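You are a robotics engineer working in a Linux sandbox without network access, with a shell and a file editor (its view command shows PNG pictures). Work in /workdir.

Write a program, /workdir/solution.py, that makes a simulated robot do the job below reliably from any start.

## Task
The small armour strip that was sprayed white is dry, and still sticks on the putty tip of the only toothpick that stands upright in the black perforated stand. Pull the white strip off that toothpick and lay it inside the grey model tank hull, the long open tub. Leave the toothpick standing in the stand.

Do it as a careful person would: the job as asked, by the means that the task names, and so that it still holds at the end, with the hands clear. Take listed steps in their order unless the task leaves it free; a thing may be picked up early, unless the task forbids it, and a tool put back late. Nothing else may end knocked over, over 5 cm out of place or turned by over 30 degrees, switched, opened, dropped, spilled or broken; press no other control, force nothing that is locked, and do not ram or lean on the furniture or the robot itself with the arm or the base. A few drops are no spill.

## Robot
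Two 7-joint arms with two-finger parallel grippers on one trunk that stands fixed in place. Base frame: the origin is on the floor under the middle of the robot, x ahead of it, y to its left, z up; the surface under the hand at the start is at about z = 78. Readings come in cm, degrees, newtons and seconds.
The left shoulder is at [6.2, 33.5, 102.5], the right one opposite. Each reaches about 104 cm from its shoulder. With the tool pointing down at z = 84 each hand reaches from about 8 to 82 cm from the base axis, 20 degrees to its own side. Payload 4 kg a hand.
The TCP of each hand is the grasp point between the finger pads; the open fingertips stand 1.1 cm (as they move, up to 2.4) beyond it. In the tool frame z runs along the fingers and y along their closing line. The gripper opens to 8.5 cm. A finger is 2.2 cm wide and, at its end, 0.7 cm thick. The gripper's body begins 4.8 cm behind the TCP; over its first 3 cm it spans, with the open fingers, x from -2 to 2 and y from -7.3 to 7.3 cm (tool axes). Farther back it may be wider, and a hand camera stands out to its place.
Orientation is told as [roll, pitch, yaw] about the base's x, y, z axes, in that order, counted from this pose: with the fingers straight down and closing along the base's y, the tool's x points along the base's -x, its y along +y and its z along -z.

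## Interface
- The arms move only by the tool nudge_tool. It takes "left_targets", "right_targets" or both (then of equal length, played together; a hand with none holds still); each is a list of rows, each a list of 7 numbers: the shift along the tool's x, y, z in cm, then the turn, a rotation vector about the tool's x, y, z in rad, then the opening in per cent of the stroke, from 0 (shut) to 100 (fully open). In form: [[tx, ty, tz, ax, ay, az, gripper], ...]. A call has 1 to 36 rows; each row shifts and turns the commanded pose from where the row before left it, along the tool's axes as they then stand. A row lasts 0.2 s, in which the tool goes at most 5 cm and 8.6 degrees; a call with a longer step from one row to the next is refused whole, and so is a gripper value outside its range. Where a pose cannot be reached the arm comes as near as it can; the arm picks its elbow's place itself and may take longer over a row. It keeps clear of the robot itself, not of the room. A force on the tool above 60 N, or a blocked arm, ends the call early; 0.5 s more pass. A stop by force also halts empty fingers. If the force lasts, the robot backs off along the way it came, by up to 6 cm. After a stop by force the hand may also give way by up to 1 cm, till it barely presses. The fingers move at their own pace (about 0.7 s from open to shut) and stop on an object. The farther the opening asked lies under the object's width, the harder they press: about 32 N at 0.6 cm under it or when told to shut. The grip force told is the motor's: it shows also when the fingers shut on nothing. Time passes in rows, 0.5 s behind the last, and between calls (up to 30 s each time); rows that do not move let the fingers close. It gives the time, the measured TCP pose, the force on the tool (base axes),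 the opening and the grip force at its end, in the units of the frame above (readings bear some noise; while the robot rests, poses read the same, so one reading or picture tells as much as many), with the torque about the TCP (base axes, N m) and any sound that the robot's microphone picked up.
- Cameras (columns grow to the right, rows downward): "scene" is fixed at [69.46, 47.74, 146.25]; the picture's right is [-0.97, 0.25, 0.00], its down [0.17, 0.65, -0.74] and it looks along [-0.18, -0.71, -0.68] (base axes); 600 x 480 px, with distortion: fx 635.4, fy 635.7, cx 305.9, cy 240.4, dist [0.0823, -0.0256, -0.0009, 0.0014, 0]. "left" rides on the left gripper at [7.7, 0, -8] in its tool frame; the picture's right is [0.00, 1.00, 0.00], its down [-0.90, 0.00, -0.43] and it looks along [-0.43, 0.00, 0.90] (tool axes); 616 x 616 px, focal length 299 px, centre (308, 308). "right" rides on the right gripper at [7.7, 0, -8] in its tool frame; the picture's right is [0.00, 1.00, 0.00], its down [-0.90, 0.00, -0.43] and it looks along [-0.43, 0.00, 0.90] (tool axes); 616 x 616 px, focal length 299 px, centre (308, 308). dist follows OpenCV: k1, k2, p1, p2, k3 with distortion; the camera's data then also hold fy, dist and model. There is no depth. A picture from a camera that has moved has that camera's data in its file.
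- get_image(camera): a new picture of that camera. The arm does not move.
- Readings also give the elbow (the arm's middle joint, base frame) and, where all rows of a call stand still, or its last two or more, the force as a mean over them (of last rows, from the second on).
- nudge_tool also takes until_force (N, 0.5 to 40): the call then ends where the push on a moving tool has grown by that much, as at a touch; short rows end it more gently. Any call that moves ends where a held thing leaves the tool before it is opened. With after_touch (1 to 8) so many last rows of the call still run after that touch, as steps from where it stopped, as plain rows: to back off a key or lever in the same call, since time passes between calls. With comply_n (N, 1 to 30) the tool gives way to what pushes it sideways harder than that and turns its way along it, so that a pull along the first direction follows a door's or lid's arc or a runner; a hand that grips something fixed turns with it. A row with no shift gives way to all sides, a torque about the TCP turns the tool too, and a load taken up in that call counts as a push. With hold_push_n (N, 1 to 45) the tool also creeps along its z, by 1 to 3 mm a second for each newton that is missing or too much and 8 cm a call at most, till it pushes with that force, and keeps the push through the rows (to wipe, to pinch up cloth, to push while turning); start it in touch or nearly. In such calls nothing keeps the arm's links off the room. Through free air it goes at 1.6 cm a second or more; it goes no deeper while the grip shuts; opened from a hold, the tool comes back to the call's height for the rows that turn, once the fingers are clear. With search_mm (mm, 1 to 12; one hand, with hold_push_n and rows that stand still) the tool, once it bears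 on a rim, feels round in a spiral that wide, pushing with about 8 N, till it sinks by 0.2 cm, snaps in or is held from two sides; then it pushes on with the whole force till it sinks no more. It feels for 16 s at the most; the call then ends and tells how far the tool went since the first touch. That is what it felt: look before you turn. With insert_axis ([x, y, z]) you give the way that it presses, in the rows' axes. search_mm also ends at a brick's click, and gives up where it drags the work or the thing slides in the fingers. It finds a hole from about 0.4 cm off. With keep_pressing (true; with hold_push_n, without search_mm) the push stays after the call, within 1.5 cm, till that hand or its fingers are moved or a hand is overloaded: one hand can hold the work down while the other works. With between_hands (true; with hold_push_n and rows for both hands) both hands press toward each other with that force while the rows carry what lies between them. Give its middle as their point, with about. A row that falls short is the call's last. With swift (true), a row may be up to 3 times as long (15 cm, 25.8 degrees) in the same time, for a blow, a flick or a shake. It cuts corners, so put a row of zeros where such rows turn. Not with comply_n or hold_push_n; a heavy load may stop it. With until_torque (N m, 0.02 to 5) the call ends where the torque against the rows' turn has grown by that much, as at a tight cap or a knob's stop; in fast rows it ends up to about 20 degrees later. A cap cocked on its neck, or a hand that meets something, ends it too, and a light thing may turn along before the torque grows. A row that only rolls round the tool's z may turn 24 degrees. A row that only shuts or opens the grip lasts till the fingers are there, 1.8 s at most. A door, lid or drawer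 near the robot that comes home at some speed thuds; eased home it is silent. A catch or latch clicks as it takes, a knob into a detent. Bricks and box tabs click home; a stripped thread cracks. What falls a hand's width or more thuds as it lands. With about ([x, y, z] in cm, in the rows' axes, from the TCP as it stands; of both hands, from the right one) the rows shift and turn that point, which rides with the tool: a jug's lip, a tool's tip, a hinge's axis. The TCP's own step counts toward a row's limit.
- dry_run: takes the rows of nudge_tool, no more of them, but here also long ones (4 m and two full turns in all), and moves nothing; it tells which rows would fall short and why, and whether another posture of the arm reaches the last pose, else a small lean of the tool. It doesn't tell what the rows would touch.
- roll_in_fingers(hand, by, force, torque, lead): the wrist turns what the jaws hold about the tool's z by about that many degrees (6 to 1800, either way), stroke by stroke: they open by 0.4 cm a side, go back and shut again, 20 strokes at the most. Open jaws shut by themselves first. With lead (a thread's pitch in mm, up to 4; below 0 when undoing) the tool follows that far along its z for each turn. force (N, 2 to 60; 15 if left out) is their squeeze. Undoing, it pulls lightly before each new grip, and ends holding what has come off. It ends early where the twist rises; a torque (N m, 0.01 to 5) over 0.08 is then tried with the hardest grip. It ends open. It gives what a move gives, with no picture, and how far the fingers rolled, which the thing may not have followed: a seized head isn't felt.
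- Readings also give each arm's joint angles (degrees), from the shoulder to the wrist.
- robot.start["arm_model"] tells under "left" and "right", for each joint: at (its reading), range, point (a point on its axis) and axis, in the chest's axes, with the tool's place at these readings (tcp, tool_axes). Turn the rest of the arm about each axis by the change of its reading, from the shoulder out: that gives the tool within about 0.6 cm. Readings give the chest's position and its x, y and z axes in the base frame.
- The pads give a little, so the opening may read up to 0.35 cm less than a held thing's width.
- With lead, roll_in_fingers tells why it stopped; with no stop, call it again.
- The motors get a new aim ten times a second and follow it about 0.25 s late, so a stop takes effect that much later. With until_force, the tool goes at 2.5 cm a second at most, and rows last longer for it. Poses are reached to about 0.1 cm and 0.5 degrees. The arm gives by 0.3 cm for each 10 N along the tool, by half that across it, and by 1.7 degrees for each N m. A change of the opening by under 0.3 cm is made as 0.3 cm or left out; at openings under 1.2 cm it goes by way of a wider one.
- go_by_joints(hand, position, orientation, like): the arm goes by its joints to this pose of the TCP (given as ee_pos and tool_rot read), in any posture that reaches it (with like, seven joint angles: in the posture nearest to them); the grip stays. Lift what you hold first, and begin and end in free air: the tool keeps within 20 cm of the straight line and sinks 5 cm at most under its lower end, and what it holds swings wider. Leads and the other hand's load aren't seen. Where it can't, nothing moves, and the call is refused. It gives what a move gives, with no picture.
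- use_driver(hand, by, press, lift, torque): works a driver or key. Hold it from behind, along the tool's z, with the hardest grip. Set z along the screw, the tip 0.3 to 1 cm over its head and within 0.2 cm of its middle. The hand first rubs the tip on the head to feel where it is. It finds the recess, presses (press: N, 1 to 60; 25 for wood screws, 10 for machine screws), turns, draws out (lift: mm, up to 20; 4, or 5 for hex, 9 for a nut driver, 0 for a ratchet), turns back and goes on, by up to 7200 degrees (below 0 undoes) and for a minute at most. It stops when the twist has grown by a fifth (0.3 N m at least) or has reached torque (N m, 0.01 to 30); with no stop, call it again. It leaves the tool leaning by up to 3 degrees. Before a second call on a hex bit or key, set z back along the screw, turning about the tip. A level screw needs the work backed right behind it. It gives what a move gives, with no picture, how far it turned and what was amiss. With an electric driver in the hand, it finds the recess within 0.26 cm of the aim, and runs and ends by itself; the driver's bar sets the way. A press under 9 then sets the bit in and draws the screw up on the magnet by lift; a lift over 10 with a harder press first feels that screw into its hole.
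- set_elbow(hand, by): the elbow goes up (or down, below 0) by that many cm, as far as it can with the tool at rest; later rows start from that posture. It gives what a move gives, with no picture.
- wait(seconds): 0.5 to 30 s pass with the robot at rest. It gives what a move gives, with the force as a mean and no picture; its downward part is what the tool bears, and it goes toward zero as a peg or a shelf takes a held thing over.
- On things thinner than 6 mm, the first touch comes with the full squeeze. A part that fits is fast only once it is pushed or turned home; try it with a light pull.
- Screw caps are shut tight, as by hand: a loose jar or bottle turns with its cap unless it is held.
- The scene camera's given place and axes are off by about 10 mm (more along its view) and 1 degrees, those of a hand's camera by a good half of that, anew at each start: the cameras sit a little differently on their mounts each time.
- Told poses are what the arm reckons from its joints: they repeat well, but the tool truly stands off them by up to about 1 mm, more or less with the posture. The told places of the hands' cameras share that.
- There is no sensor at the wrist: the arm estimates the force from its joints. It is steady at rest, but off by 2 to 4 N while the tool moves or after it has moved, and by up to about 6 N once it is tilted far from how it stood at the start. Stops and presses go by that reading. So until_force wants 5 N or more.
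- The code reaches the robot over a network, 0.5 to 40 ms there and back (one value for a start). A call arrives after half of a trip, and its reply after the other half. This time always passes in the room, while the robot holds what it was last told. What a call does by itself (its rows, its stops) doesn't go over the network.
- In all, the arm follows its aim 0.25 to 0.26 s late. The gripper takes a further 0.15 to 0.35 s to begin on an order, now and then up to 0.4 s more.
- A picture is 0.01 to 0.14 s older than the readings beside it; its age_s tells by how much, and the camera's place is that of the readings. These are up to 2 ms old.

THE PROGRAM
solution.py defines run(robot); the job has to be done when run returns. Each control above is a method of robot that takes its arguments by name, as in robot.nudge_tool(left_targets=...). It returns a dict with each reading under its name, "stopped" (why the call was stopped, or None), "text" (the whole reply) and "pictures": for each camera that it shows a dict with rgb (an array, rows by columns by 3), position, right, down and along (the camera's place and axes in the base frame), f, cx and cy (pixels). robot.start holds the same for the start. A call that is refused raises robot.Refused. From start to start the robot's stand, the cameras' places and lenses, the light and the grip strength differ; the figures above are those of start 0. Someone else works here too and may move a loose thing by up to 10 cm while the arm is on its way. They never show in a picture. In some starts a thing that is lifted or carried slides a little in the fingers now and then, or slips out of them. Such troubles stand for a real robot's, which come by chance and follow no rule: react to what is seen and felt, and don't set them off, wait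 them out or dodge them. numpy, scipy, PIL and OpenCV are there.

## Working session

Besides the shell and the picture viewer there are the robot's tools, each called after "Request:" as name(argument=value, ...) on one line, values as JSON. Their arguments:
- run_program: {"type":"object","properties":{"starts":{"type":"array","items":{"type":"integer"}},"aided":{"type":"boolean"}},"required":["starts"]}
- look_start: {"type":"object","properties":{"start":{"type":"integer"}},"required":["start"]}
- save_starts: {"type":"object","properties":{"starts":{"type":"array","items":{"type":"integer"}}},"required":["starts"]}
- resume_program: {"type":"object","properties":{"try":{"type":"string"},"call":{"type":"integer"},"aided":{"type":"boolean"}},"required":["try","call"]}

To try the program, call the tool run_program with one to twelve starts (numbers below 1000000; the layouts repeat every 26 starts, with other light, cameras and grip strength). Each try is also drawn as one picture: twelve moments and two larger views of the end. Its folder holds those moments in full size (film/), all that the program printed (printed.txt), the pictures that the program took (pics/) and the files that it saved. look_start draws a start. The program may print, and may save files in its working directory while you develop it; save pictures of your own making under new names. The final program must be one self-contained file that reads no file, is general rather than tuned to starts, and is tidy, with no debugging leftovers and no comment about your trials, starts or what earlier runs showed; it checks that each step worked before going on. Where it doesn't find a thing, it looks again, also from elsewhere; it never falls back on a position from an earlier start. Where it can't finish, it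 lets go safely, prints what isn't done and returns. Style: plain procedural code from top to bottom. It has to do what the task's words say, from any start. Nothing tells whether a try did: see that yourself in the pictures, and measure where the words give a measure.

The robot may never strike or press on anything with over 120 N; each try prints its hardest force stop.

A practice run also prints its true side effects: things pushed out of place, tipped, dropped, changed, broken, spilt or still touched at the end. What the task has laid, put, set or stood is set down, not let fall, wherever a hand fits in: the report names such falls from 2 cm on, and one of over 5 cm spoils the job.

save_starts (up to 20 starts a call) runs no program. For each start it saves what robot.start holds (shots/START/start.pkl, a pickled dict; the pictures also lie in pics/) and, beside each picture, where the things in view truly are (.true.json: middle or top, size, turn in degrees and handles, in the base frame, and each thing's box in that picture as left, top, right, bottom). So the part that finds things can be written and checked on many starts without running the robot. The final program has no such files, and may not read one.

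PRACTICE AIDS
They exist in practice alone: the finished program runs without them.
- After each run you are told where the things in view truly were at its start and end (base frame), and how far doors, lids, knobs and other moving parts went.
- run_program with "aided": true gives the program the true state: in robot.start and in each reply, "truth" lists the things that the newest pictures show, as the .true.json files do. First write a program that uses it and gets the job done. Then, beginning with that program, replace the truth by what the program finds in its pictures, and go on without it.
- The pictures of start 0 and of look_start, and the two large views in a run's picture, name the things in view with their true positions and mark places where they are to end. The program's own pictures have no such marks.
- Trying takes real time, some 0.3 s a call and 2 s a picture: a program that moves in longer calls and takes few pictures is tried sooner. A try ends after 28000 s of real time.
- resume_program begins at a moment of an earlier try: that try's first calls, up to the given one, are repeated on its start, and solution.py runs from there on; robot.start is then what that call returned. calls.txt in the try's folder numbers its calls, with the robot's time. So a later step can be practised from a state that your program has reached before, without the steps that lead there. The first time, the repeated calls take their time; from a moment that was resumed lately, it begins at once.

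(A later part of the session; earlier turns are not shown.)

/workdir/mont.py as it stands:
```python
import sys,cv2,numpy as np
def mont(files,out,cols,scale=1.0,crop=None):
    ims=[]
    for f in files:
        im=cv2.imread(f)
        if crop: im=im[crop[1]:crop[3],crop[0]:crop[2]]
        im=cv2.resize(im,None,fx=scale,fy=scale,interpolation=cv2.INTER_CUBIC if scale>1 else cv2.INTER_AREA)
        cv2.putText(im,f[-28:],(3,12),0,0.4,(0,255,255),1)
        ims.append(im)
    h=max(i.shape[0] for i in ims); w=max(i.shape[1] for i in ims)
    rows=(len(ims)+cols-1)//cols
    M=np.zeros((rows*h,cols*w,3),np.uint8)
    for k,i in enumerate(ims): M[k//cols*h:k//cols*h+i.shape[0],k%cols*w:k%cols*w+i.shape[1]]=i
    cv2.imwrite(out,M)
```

View /workdir/m1.png

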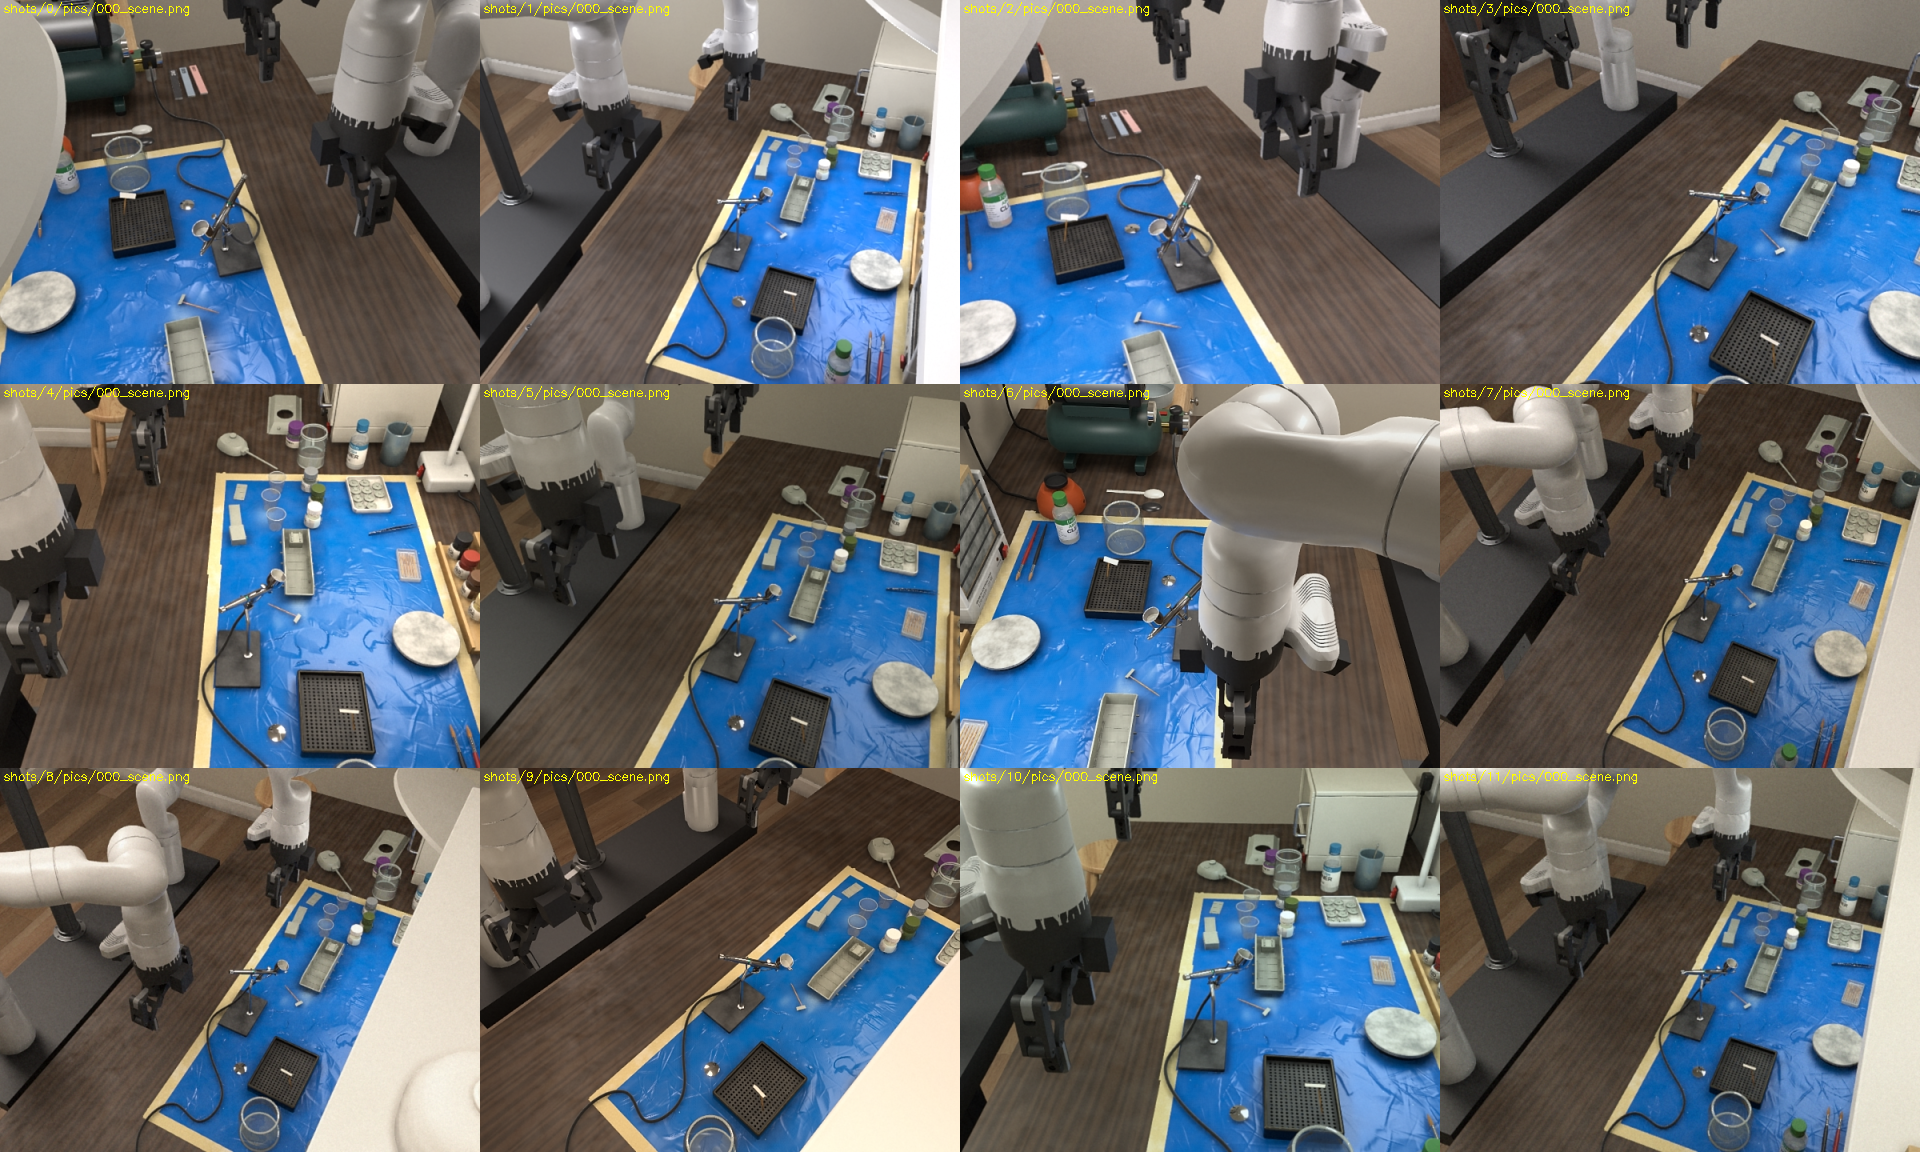

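View /workdir/m2.png

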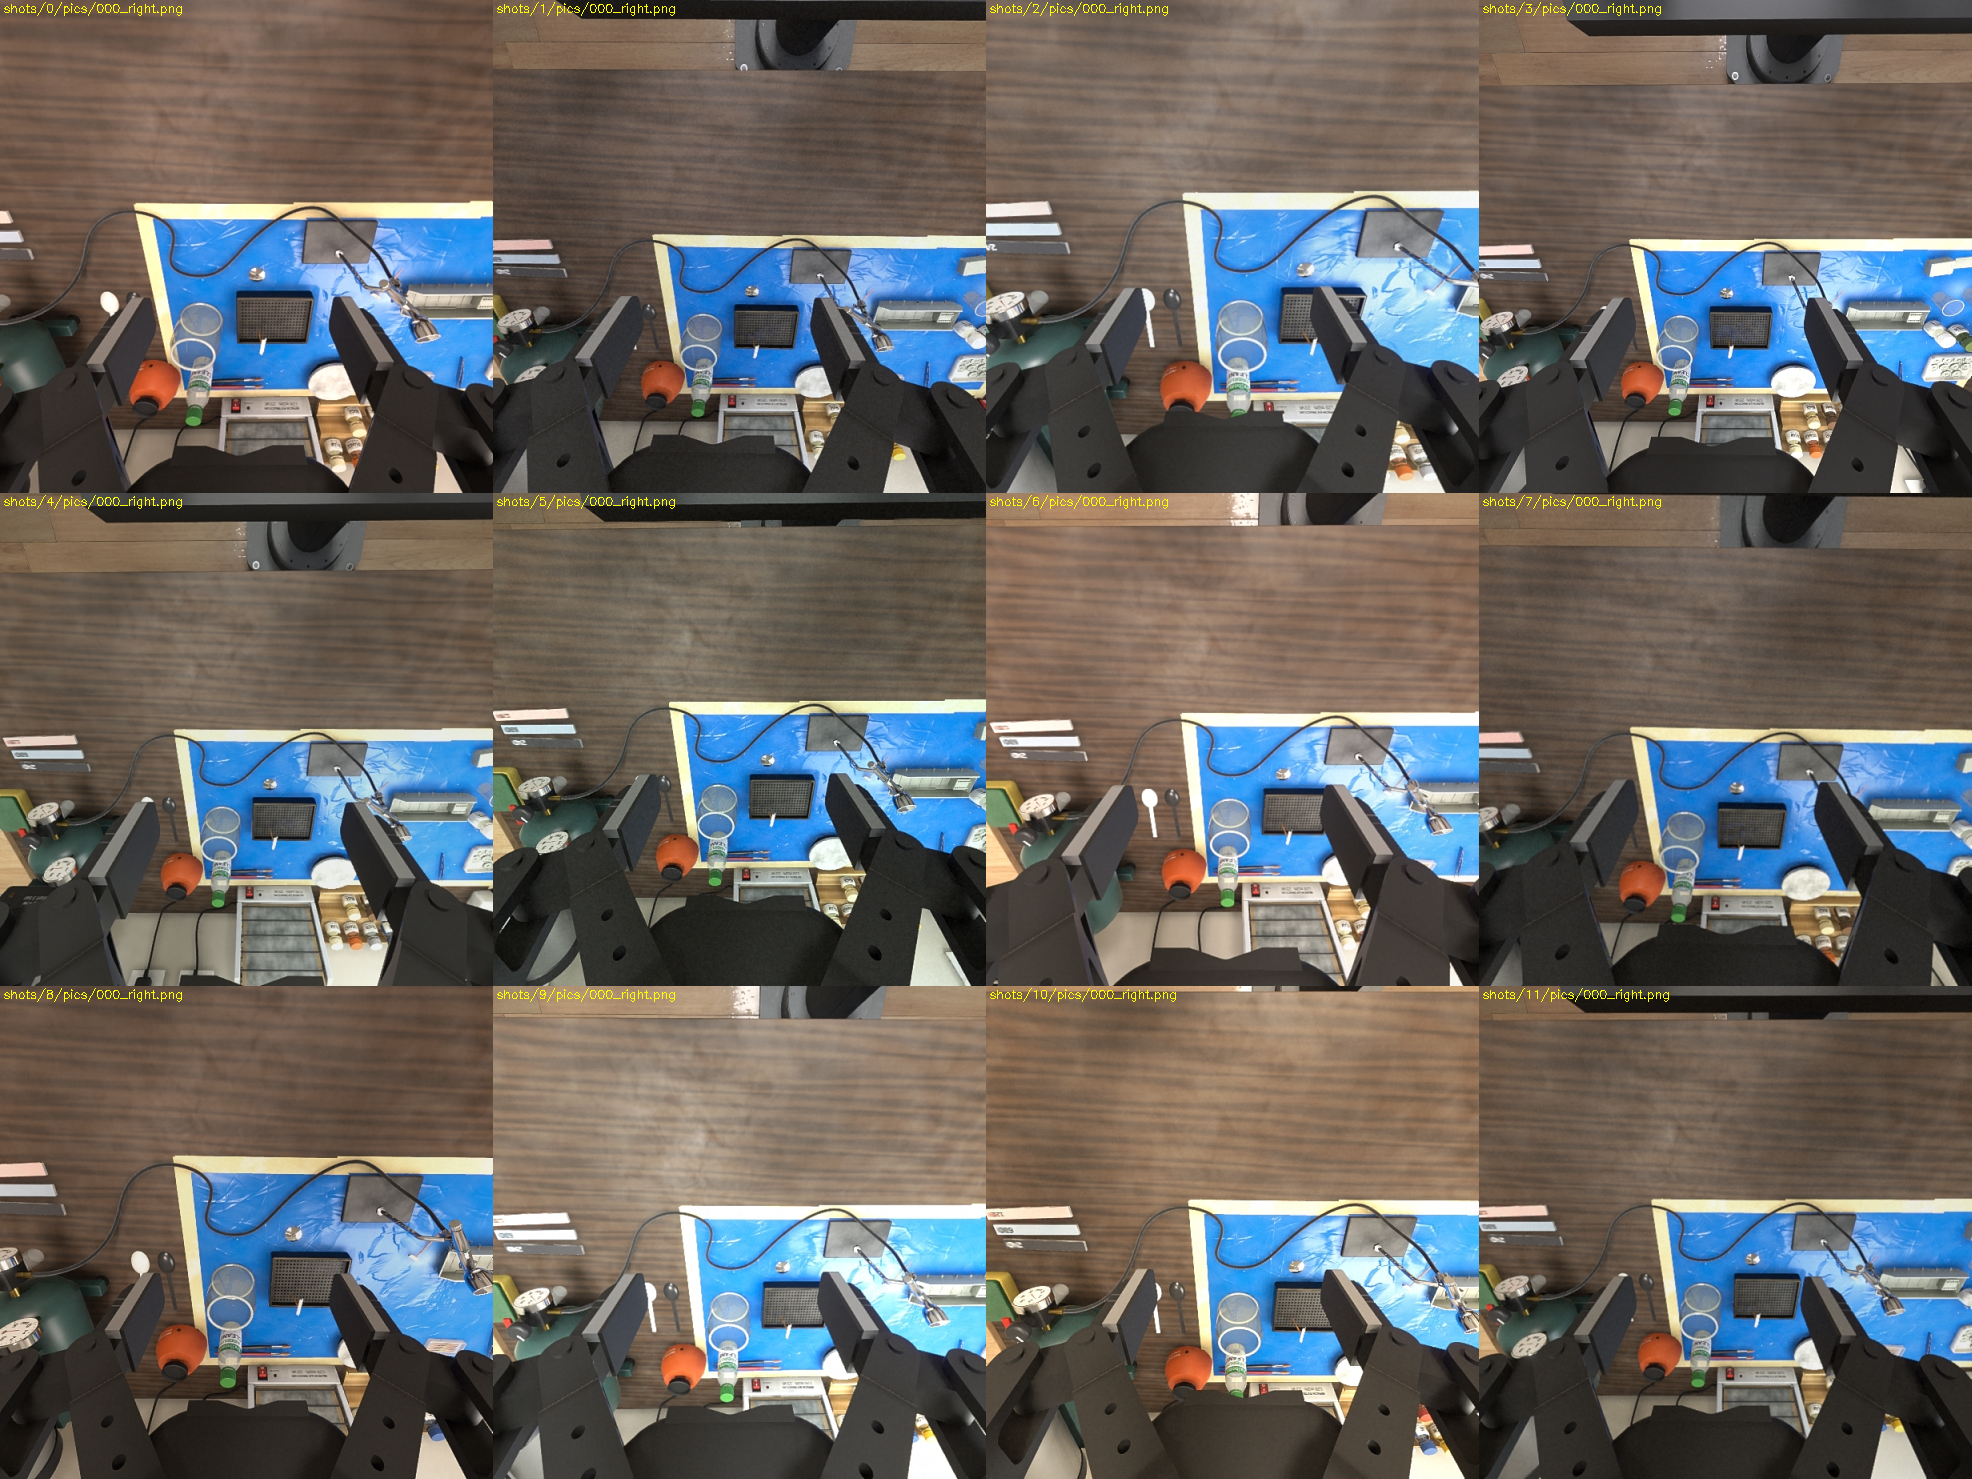

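View /workdir/m3.png

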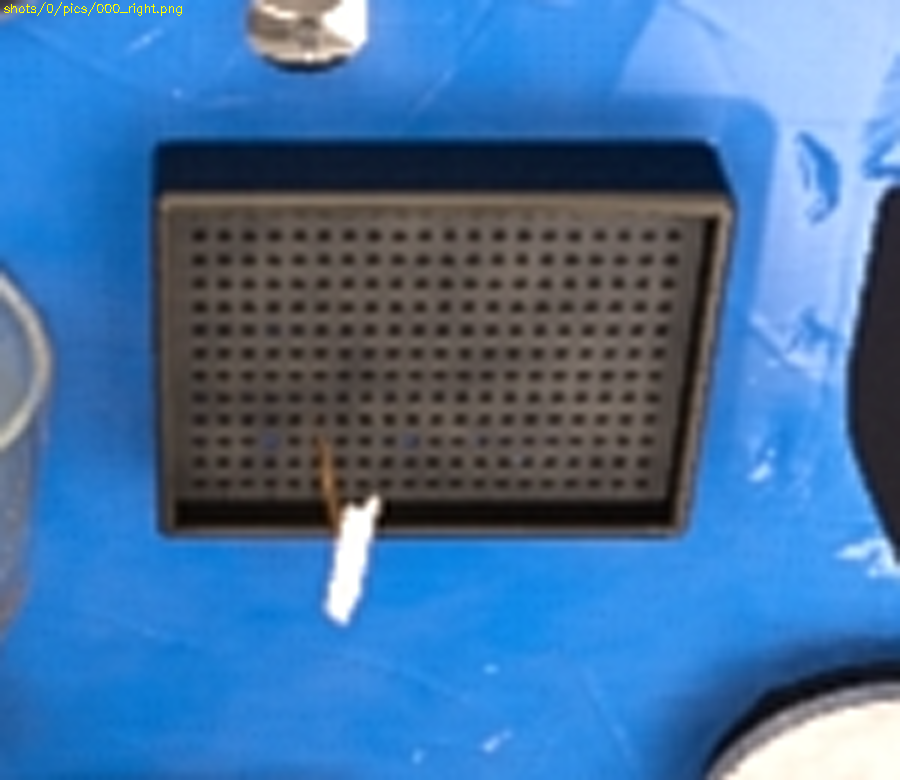

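View /workdir/m4.png

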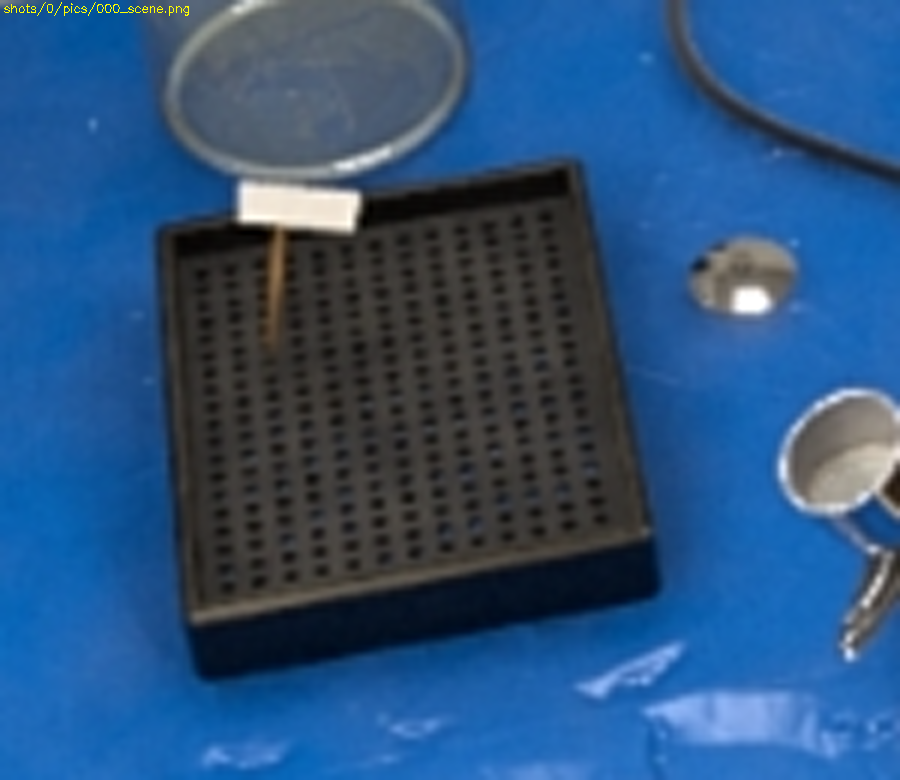

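```bash
cd /workdir; cat > summ2.py <<'E'
import json,glob,pickle,os,numpy as np
from scipy.spatial.transform import Rotation as Rot
np.set_printoptions(precision=2,suppress=True,linewidth=200)
R0=np.diag([-1.,1,-1])
names={}
for s in sorted(int(x) for x in os.listdir('shots')):
    st=pickle.load(open(f'shots/{s}/start.pkl','rb'))
    o=[]
    for h in ('left','right'):
        R=Rot.from_euler('xyz',st[h+'_tool_rot'],degrees=True).as_matrix()@R0
        c=st['pictures'][h]
        o.append(f"{R.T@(np.array(c['position'])-st[h+'_ee_pos'])} {R.T@np.array(c['along'])} {c['f']} {c['rgb'].shape} {c.get('dist')}")
    c=st['pictures']['scene']
    if s<27: print(s,*o,np.array(c['position']),c['f'])
    if s%26==0 or s in (3,6,9,12,15,29,32,35,38):
      for f in glob.glob(f'shots/{s}/pics/*.true.json'):
        for t in json.load(open(f))['things']:
            names[t['name']+str(t.get('centre'))]=t
for k,t in names.items(): print(k,t.get('size'),t.get('foot_top_z'))
print({k:(v if k!='rgb' else v.dtype) for k,v in st['pictures']['left'].items()})
E
python3 summ2.py
```

```text
0 [ 7.64  0.06 -7.98] [-0.43  0.    0.9 ] 299.0 (616, 616, 3) None [ 7.56  0.06 -8.04] [-0.43  0.    0.9 ] 299.0 (616, 616, 3) None [ 69.46  47.74 146.25] 635.4
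1 [ 7.72 -0.02 -7.96] [-0.43 -0.    0.9 ] 299.0 (616, 616, 3) None [ 7.78  0.07 -8.03] [-0.43 -0.    0.9 ] 299.0 (616, 616, 3) None [ 79.9  -81.34 166.14] 639.6
2 [ 7.7  -0.03 -7.95] [-0.43 -0.    0.9 ] 299.0 (616, 616, 3) None [ 7.74 -0.14 -8.04] [-0.43 -0.    0.9 ] 299.0 (616, 616, 3) None [ 71.66  57.2  133.72] 639.6
3 [ 7.7  -0.02 -7.95] [-0.43 -0.    0.9 ] 299.0 (616, 616, 3) None [ 7.76 -0.09 -8.03] [-0.43  0.    0.9 ] 299.0 (616, 616, 3) None [ 82.75 -57.24 141.12] 551.7
4 [ 7.64  0.   -7.9 ] [-0.43 -0.    0.9 ] 299.0 (616, 616, 3) None [ 7.73 -0.1  -8.02] [-0.43 -0.    0.9 ] 299.0 (616, 616, 3) None [ 57.75 -49.57 154.62] 639.6
5 [ 7.69  0.04 -7.94] [-0.43  0.    0.9 ] 299.0 (616, 616, 3) None [ 7.62  0.12 -8.02] [-0.43  0.    0.9 ] 299.0 (616, 616, 3) None [ 69.72 -53.65 146.79] 544.2
6 [ 7.71 -0.01 -7.94] [-0.43 -0.    0.9 ] 299.0 (616, 616, 3) None [ 7.76  0.08 -8.01] [-0.43  0.    0.9 ] 299.0 (616, 616, 3) None [ 54.49  44.19 153.42] 639.6
7 [ 7.73  0.02 -7.98] [-0.43 -0.    0.9 ] 299.0 (616, 616, 3) None [ 7.8  -0.01 -8.03] [-0.43  0.    0.9 ] 299.0 (616, 616, 3) None [ 80.85 -60.78 182.78] 639.6
8 [ 7.7  -0.04 -7.92] [-0.43  0.    0.9 ] 299.0 (616, 616, 3) None [ 7.73 -0.08 -8.03] [-0.43  0.    0.9 ] 299.0 (616, 616, 3) None [ 84.71 -65.11 179.68] 639.6
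9 [ 7.7  -0.02 -7.98] [-0.43 -0.    0.9 ] 299.0 (616, 616, 3) None [ 7.62 -0.08 -8.  ] [-0.43  0.    0.9 ] 299.0 (616, 616, 3) None [ 85.67 -44.32 156.5 ] 554.7
10 [ 7.7   0.   -7.96] [-0.43 -0.    0.9 ] 299.0 (616, 616, 3) None [ 7.8 -0.  -8. ] [-0.43  0.    0.9 ] 299.0 (616, 616, 3) None [ 62.87 -63.34 142.01] 639.6
11 [ 7.67 -0.03 -7.98] [-0.43  0.    0.9 ] 299.0 (616, 616, 3) None [ 7.62 -0.06 -8.03] [-0.43  0.    0.9 ] 299.0 (616, 616, 3) None [ 77.86 -77.91 170.14] 639.6
12 [ 7.71 -0.06 -7.97] [-0.43 -0.    0.9 ] 299.0 (616, 616, 3) None [ 7.76 -0.06 -8.02] [-0.43 -0.    0.9 ] 299.0 (616, 616, 3) None [ 79.21 -44.2  158.5 ] 504.7
13 [ 7.58  0.02 -7.68] [-0.43  0.    0.9 ] 299.0 (616, 616, 3) None [ 7.75  0.07 -8.04] [-0.43 -0.    0.9 ] 299.0 (616, 616, 3) None [ 74.94 -59.24 144.49] 632.2
14 [ 7.67 -0.   -7.95] [-0.43  0.    0.9 ] 299.0 (616, 616, 3) None [ 7.57  0.05 -8.04] [-0.43 -0.    0.9 ] 299.0 (616, 616, 3) None [ 74.52 -45.51 155.36] 629.2
15 [ 7.57  0.03 -7.74] [-0.43  0.    0.9 ] 299.0 (616, 616, 3) None [ 7.62  0.14 -8.04] [-0.43  0.    0.9 ] 299.0 (616, 616, 3) None [ 76.62 -65.01 135.59] 623.2
16 [ 7.68  0.02 -7.96] [-0.43 -0.    0.9 ] 299.0 (616, 616, 3) None [ 7.64  0.08 -8.01] [-0.43 -0.    0.9 ] 299.0 (616, 616, 3) None [ 65.   -63.71 137.69] 639.6
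17 [ 7.66  0.02 -7.97] [-0.43  0.    0.9 ] 299.0 (616, 616, 3) None [ 7.62 -0.11 -8.02] [-0.43  0.    0.9 ] 299.0 (616, 616, 3) None [ 58.86 -67.64 136.21] 639.6
18 [ 7.68 -0.01 -7.94] [-0.43 -0.    0.9 ] 299.0 (616, 616, 3) None [ 7.78 -0.05 -8.01] [-0.43 -0.    0.9 ] 299.0 (616, 616, 3) None [ 85.74 -47.97 148.07] 537.5
19 [ 7.66  0.02 -7.95] [-0.43  0.    0.9 ] 299.0 (616, 616, 3) None [ 7.56 -0.05 -8.04] [-0.43  0.    0.9 ] 299.0 (616, 616, 3) None [ 79.33 -38.08 154.72] 546.7
20 [ 7.69 -0.01 -7.95] [-0.43  0.    0.9 ] 299.0 (616, 616, 3) None [ 7.7  -0.12 -8.03] [-0.43  0.    0.9 ] 299.0 (616, 616, 3) None [ 85.34 -56.7  141.93] 630.3
21 [ 7.67 -0.01 -7.92] [-0.43 -0.    0.9 ] 299.0 (616, 616, 3) None [ 7.55 -0.05 -8.04] [-0.43  0.    0.9 ] 299.0 (616, 616, 3) None [ 13.02  74.52 160.1 ] 639.6
22 [ 7.7   0.04 -7.95] [-0.43  0.    0.9 ] 299.0 (616, 616, 3) None [ 7.73  0.13 -8.01] [-0.43  0.    0.9 ] 299.0 (616, 616, 3) None [ 79.31 -55.95 137.38] 546.6
23 [ 7.68 -0.01 -7.95] [-0.43  0.    0.9 ] 299.0 (616, 616, 3) None [ 7.65 -0.1  -8.03] [-0.43  0.    0.9 ] 299.0 (616, 616, 3) None [ 64.76  68.68 176.67] 639.6
24 [ 7.68 -0.01 -7.97] [-0.43 -0.    0.9 ] 299.0 (616, 616, 3) None [ 7.65 -0.12 -8.01] [-0.43  0.    0.9 ] 299.0 (616, 616, 3) None [ 70.38 -61.94 136.88] 639.3
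25 [ 7.67 -0.   -7.96] [-0.43 -0.    0.9 ] 299.0 (616, 616, 3) None [ 7.64  0.09 -8.01] [-0.43 -0.    0.9 ] 299.0 (616, 616, 3) None [ 68.19 -63.   137.92] 625.2
26 [ 7.7  -0.01 -7.98] [-0.43  0.    0.9 ] 299.0 (616, 616, 3) None [ 7.7   0.08 -8.03] [-0.43  0.    0.9 ] 299.0 (616, 616, 3) None [ 45.11  45.64 145.53] 639.6
toothpick with putty[74.5, -21.9, 81.3] [0.3, 0.3, 6.6] [78.1, 84.6]
airbrush needle stop[54.5, -10.5, 93.9] None None
airbrush trigger[60.5, -4.7, 92.0] None None
airbrush[59.1, -5.5, 90.8] [13.7, 2.7, 7.3] [84.7, 96.9]
braided air hose[57.3, -33.0, 79.9] None None
model stowage box[56.0, 20.0, 79.0] [4.4, 3.0, 1.8] [78.1, 79.9]
airbrush cup lid[63.0, -22.5, 78.5] [2.8, 2.8, 0.9] [78.1, 79.0]
airbrush holder[57.7, -8.6, 85.2] [12.9, 9.4, 14.3] [78.1, 92.3]
toothpick with putty[64.9, 1.1, 78.3] [0.3, 0.3, 6.6] [77.9, 78.6]
long side armour plate[55.3, 26.9, 78.2] [6.7, 0.2, 2.4] [78.1, 78.3]
painted armour strip[73.4, -21.6, 84.3] [2.8, 0.8, 0.8] [83.6, 85.0]
model tank hull[68.0, 12.4, 79.6] [17.6, 5.4, 3.0] [78.1, 81.1]
mixing cup[64.0, 23.5, 80.0] [4.0, 3.9, 3.8] [78.1, 81.9]
small bent armour plate[67.4, -0.9, 78.5] [2.0, 0.8, 0.6] [78.1, 78.9]
spray-out pot[73.0, -33.0, 82.3] [8.4, 8.4, 8.4] [78.1, 86.5]
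perforated parts stand[72.0, -19.4, 79.2] [13.7, 10.9, 2.2] [78.1, 80.3]
airbrush trigger[60.5, -4.6, 92.0] None None
airbrush holder[57.7, -8.5, 85.2] [12.9, 9.4, 14.3] [78.1, 92.3]
mixing cup[63.0, 29.5, 80.0] [4.0, 3.9, 3.8] [78.1, 81.9]
paint jar cap[72.0, 24.5, 82.6] [3.0, 3.0, 1.2] [82.0, 83.2]
painted armour strip[73.5, -21.6, 84.3] [2.8, 0.8, 0.8] [83.6, 85.0]
short side armour plate[56.3, 34.7, 78.2] [5.3, 0.2, 2.4] [78.1, 78.3]
paint jar[72.0, 24.5, 80.5] [3.6, 3.6, 4.8] [78.1, 82.9]
mixing cup[64.5, 35.5, 80.0] [4.0, 3.9, 3.8] [78.1, 81.9]
paint jar cap[73.2, 30.3, 82.6] [3.0, 3.0, 1.2] [82.0, 83.2]
pressure knob[64.5, -63.0, 91.6] None None
{'position': array([ 37.01,  10.65, 119.77]), 'right': array([-0.,  1.,  0.]), 'down': array([0.9 , 0.  , 0.43]), 'along': array([ 0.43,  0.  , -0.9 ]), 'f': 299.0, 'cx': 308.0, 'cy': 308.0, 'age_s': 0.049, 'rgb': dtype('uint8')}
```

```bash
cd /workdir; cat > lib.py <<'E'
import numpy as np, cv2, pickle
from scipy.spatial.transform import Rotation as Rot
np.set_printoptions(precision=2,suppress=True,linewidth=200)
DOWN=np.diag([-1.,1,-1])
def ori(roll=0,pitch=0,yaw=0): return Rot.from_euler('xyz',[roll,pitch,yaw],degrees=True).as_matrix()@DOWN
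def pose(st,h): return np.array(st[h+'_ee_pos'],float),ori(*st[h+'_tool_rot'])
def rows_to(p,R,p1,R1,grip,step=3.0,turn=7.0):
    rv=Rot.from_matrix(R.T@R1).as_rotvec()
    n=max(1,int(np.ceil(max(np.linalg.norm(p1-p)/step,np.degrees(np.linalg.norm(rv))/turn))))
    rows=[]
    for k in range(n):
        Rk=R@Rot.from_rotvec(rv*k/n).as_matrix()
        rows.append([*map(float,Rk.T@(p1-p)/n),*map(float,rv/n),float(grip)])
    return rows
class S: pass
def init(robot):
    S.r=robot; S.st=robot.start; S.grip={'left':100,'right':100}; S.log=[]
def show(h,tag=''):
    st=S.st
    print(tag,'t',st['t'],h,np.array(st[h+'_ee_pos']),np.array(st[h+'_tool_rot']),'F',np.array(st[h+'_contact_force']),'gap',st[h+'_finger_gap'],'gf',st[h+'_grasp_force'],'stop',st['stopped'],'pics',list(st.get('pictures',{})))
def move(h,p1,R1=None,grip=None,step=3.0,turn=7.0,still=0,**kw):
    p,R=pose(S.st,h)
    if R1 is None: R1=R
    if grip is not None: S.grip[h]=grip
    rows=rows_to(p,R,np.array(p1,float),R1,S.grip[h],step,turn)+[[0,0,0,0,0,0,S.grip[h]]]*still
    while rows:
        S.st=S.r.nudge_tool(**{h+'_targets':rows[:36]},**kw); rows=rows[36:]
        if S.st['stopped']: break
    show(h,'move'); return S.st
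def grip(h,g,n=2):
    S.grip[h]=g
    S.st=S.r.nudge_tool(**{h+'_targets':[[0,0,0,0,0,0,g]]*n}); show(h,'grip')
def snap(cam,tag=''):
    st=S.r.get_image(camera=cam)
    S.log.append((tag,cam,{k:v for k,v in st.items()},S.st if 'left_ee_pos' not in st else None))
    return st
def dump(): pickle.dump(S.log,open('log.pkl','wb'))
def truth(st,name):
    return [t for t in st.get('truth',[]) if t['name']==name]
E
cat > e1.py <<'E'
def run(robot):
    init(robot)
    print(robot.start['truth'])
    c=np.array([73.4,-21.6,84.3])
    move('right',[66,-21.6,104],ori())
    print(S.st['text'])
    print(S.st.keys())
    st=snap('right'); print(st.keys(), st['text'])
    move('right',c+[0,0,10],ori()); snap('right')
    move('right',c+[0,0,5],ori(0,0,-10)); snap('right')
    move('right',c+[0,0,2.5],ori(0,0,-10)); snap('right'); snap('scene')
    move('right',c+[0,0,7],ori(0,0,-10))
    move('right',c+[0,0,7],ori(0,0,60))
    move('right',c+[0,0,4],ori(0,0,60)); snap('right')
    move('right',c+[0,0,7],ori(0,0,60))
    move('right',c+[0,0,7],ori(0,0,-80))
    move('right',c+[0,0,4],ori(0,0,-80)); snap('right')
    move('right',c+[0,0,12],ori(0,0,-80))
    move('right',c+[0,0,12],ori(0,0,0))
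    dump()
E
cat lib.py e1.py > solution.py
```

```text
(no output)
```

Request:
run_program(starts=[0], aided=true)

```text
start 0: the program ran to its end; ended at 19 s after 19 calls; force stops 0; side effects: none; picture: runs/003_start0/film.png
truly, at the start (base frame, cm): toothpick with putty middle [74.5, -21.9, 81.3], turned -10.0 degrees; airbrush needle stop middle [54.5, -10.5, 93.9], turned to 0.0 degrees (shut 0.0, open 270.0); airbrush trigger middle [60.5, -4.7, 92.0], turned to -0.0 degrees (shut 0.0, open 22.0); airbrush middle [59.1, -5.5, 90.8], turned -134.0 degrees; braided air hose middle [57.3, -33.0, 79.9]; model stowage box middle [56.0, 20.0, 79.0], turned -80.0 degrees; airbrush cup lid middle [63.0, -22.5, 78.5], turned -90.0 degrees; airbrush holder middle [57.7, -8.6, 85.2], turned -90.0 degrees; toothpick with putty middle [64.9, 1.1, 78.3], turned 59.0 degrees; long side armour plate middle [55.3, 26.9, 78.2], turned -84.0 degrees; painted armour strip middle [73.4, -21.6, 84.3], turned -10.0 degrees; model tank hull middle [68.0, 12.4, 79.6], turned -90.0 degrees; mixing cup middle [64.0, 23.5, 80.0], turned -90.0 degrees; small bent armour plate middle [67.4, -0.9, 78.5], turned 59.0 degrees; spray-out pot middle [73.0, -33.0, 82.3], turned -90.0 degrees; perforated parts stand middle [72.0, -19.4, 79.2], turned -90.0 degrees
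truly, at the end (base frame, cm): toothpick with putty middle [74.5, -21.9, 81.3], turned -10.0 degrees; painted armour strip middle [73.4, -21.6, 84.3], turned -10.0 degrees; perforated parts stand middle [72.0, -19.4, 79.2], turned -90.0 degrees; spray-out pot middle [73.0, -33.0, 82.3], turned -90.0 degrees; airbrush cup lid middle [63.0, -22.5, 78.5], turned -90.0 degrees; cleaner bottle middle [85.0, -33.5, 83.7], turned -82.0 degrees; airbrush trigger middle [60.5, -4.7, 92.0], turned to -0.0 degrees (shut 0.0, open 22.0); airbrush needle stop middle [54.5, -10.5, 93.9], turned to 0.0 degrees (shut 0.0, open 270.0); airbrush middle [59.1, -5.5, 90.8], turned -134.0 degrees; clogged filter middle [98.1, -20.0, 91.0], turned -90.0 degrees; cement brush middle [90.4, -29.0, 78.5], turned 93.0 degrees; braided air hose middle [57.3, -33.0, 79.9]; paint brush middle [92.4, -29.0, 78.5], turned 90.0 degrees; airbrush holder middle [57.7, -8.6, 85.2], turned -90.0 degrees; turntable platter middle [89.2, -5.5, 79.9], turned to 0.0 degrees (shut 0.0, open 360.0); small bent armour plate middle [67.4, -0.9, 78.5], turned 59.0 degrees
truly, parts that move: airbrush needle stop turns from 0 (shut) to 270 (open) degrees: 0 at the start, 0 to 0 on the way, 0 at the end; airbrush trigger turns from 0 (shut) to 22 (open) degrees: -0 at the start, -0 to -0 on the way, -0 at the end; turntable platter turns from 0 (shut) to 360 (open) degrees: 0 at the start, 0 to 0 on the way, 0 at the end; extractor switch turns from -12 (shut) to 12 (open) degrees: -12 at the start, -12 to -12 on the way, -12 at the end
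1.   2.   0.3] gap 8.51 gf 0.0 stop None pics []
t: 1.8
left_ee_pos: [45.35, 7.2, 102.8]
left_tool_rot: [0.1, 0.0, -0.1]
left_contact_force: [0.1, 1.5, 0.8]
left_torque: [-0.16, 0.03, -0.1]
left_finger_gap: 8.51
left_grasp_force: 0.0
left_joint angles: [21.5, 24.4, -17.9, 80.0, 7.5, 76.8, 140.5]
left_elbow: [22.19, 27.22, 140.9]
right_ee_pos: [66.03, -21.57, 104.01]
right_tool_rot: [0.0, 0.3, 0.2]
right_contact_force: [-1.0, 2.0, 0.3]
right_torque: [-0.14, -0.19, -0.04]
right_finger_gap: 8.51
right_grasp_force: 0.0
right_joint angles: [-3.5, 52.4, -53.3, 37.9, 40.2, 101.3, 153.5]
right_elbow: [38.91, -35.79, 128.6]
right joints allow a turn about the tool's z of: [350.0, -20.0]
chest position: [0.0, -0.0, 102.48]
chest axes: [[1.0, 0.0, 0.0], [0.0, 1.0, 0.0], [0.0, 0.0, 1.0]]
dict_keys(['stopped', 'text', 't', 'left_ee_pos', 'left_tool_rot', 'left_contact_force', 'left_torque', 'left_finger_gap', 'left_grasp_force', 'left_joint angles', 'left_elbow', 'right_ee_pos', 'right_tool_rot', 'right_contact_force', 'right_torque', 'right_finger_gap', 'right_grasp_force', 'right_joint angles', 'right_elbow', "right joints allow a turn about the tool's z of", 'chest position', 'chest axes', 'truth', 'pictures'])
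dict_keys(['stopped', 'text', 'taken', 'truth', 'pictures']) taken
move t 3.3 right [ 73.42 -21.6   94.38] [-0.2 -0.1  0.1] F [0.6 1.5 0.7] gap 8.51 gf 0.1 stop None pics []
move t 4.2 right [ 73.49 -21.69  89.29] [  0.1  -0.1 -10.3] F [0.2 1.  3.7] gap 8.51 gf 0.0 stop None pics []
move t 4.9 right [ 73.37 -21.54  86.92] [  0.1  -0.2 -10.1] F [-0.7  0.7  2.5] gap 8.51 gf 0.0 stop None pics []
move t 6.0 right [ 73.4  -21.59  91.09] [  0.1  -0.1 -10.1] F [0.5 3.  3. ] gap 8.51 gf 0.1 stop None pics []
move t 8.8 right [ 73.29 -21.59  91.25] [ 0.1  0.  23.1] F [1.1 1.2 2. ] gap 8.51 gf 0.0 stop None pics []
move t 9.5 right [ 73.3  -21.61  91.16] [ 0.1  0.  23.5] F [1.  0.7 2.5] gap 8.51 gf 0.0 stop None pics []
move t 10.2 right [ 73.19 -21.75  91.06] [-0.2 -0.4 24.1] F [1.3 0.1 2. ] gap 8.51 gf 0.1 stop None pics []
move t 13.7 right [ 73.38 -21.49  91.4 ] [  0.1   0.1 -80.1] F [ 0.   1.4 -0.2] gap 8.51 gf 0.1 stop None pics []
move t 14.8 right [ 73.4  -21.65  88.29] [  0.    0.1 -80. ] F [ 0.6 -1.   0. ] gap 8.51 gf 0.0 stop None pics []
move t 15.9 right [ 73.4  -21.57  96.3 ] [ -0.2   0.3 -80. ] F [ 0.9  1.6 -0.1] gap 8.51 gf 0.0 stop None pics []
move t 18.8 right [ 73.43 -21.59  96.34] [ 0.  -0.1  0.3] F [2.6 0.9 0.8] gap 8.51 gf 0.1 stop None pics []
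```

```bash
cd /workdir; ls -R runs/003_start0; cat runs/003_start0/calls.txt | cut -c1-200; python3 -c "
from mont import *
import glob
f=sorted(glob.glob('runs/003_start0/pics/*right.png'))
mont(f[-6:],'m1.png',3,1)
"
```

```text
runs/003_start0:
calls.txt
film
film.png
log.pkl
pics
printed.txt
solution.py

runs/003_start0/film:
00_0s.png
01_0s.png
02_5s.png
03_5s.png
04_5s.png
05_10s.png
06_10s.png
07_16s.png
08_16s.png
09_16s.png
10_19s.png
11_19s.png

runs/003_start0/pics:
000_left.json
000_left.png
000_right.json
000_right.png
000_scene.json
000_scene.png
002_right.json
002_right.png
004_right.json
004_right.png
006_right.json
006_right.png
008_right.json
008_right.png
009_scene.json
009_scene.png
013_right.json
013_right.png
018_right.json
018_right.png
1 1.8 s nudge_tool
2 1.8 s get_image
3 3.3 s nudge_tool
4 3.3 s get_image
5 4.2 s nudge_tool
6 4.2 s get_image
7 4.9 s nudge_tool
8 4.9 s get_image
9 5.0 s get_image
10 6.0 s nudge_tool
11 8.8 s nudge_tool
12 9.5 s nudge_tool
13 9.5 s get_image
14 10.2 s nudge_tool
15 13.7 s nudge_tool
16 14.8 s nudge_tool
17 14.8 s get_image
18 15.9 s nudge_tool
19 18.8 s nudge_tool
```

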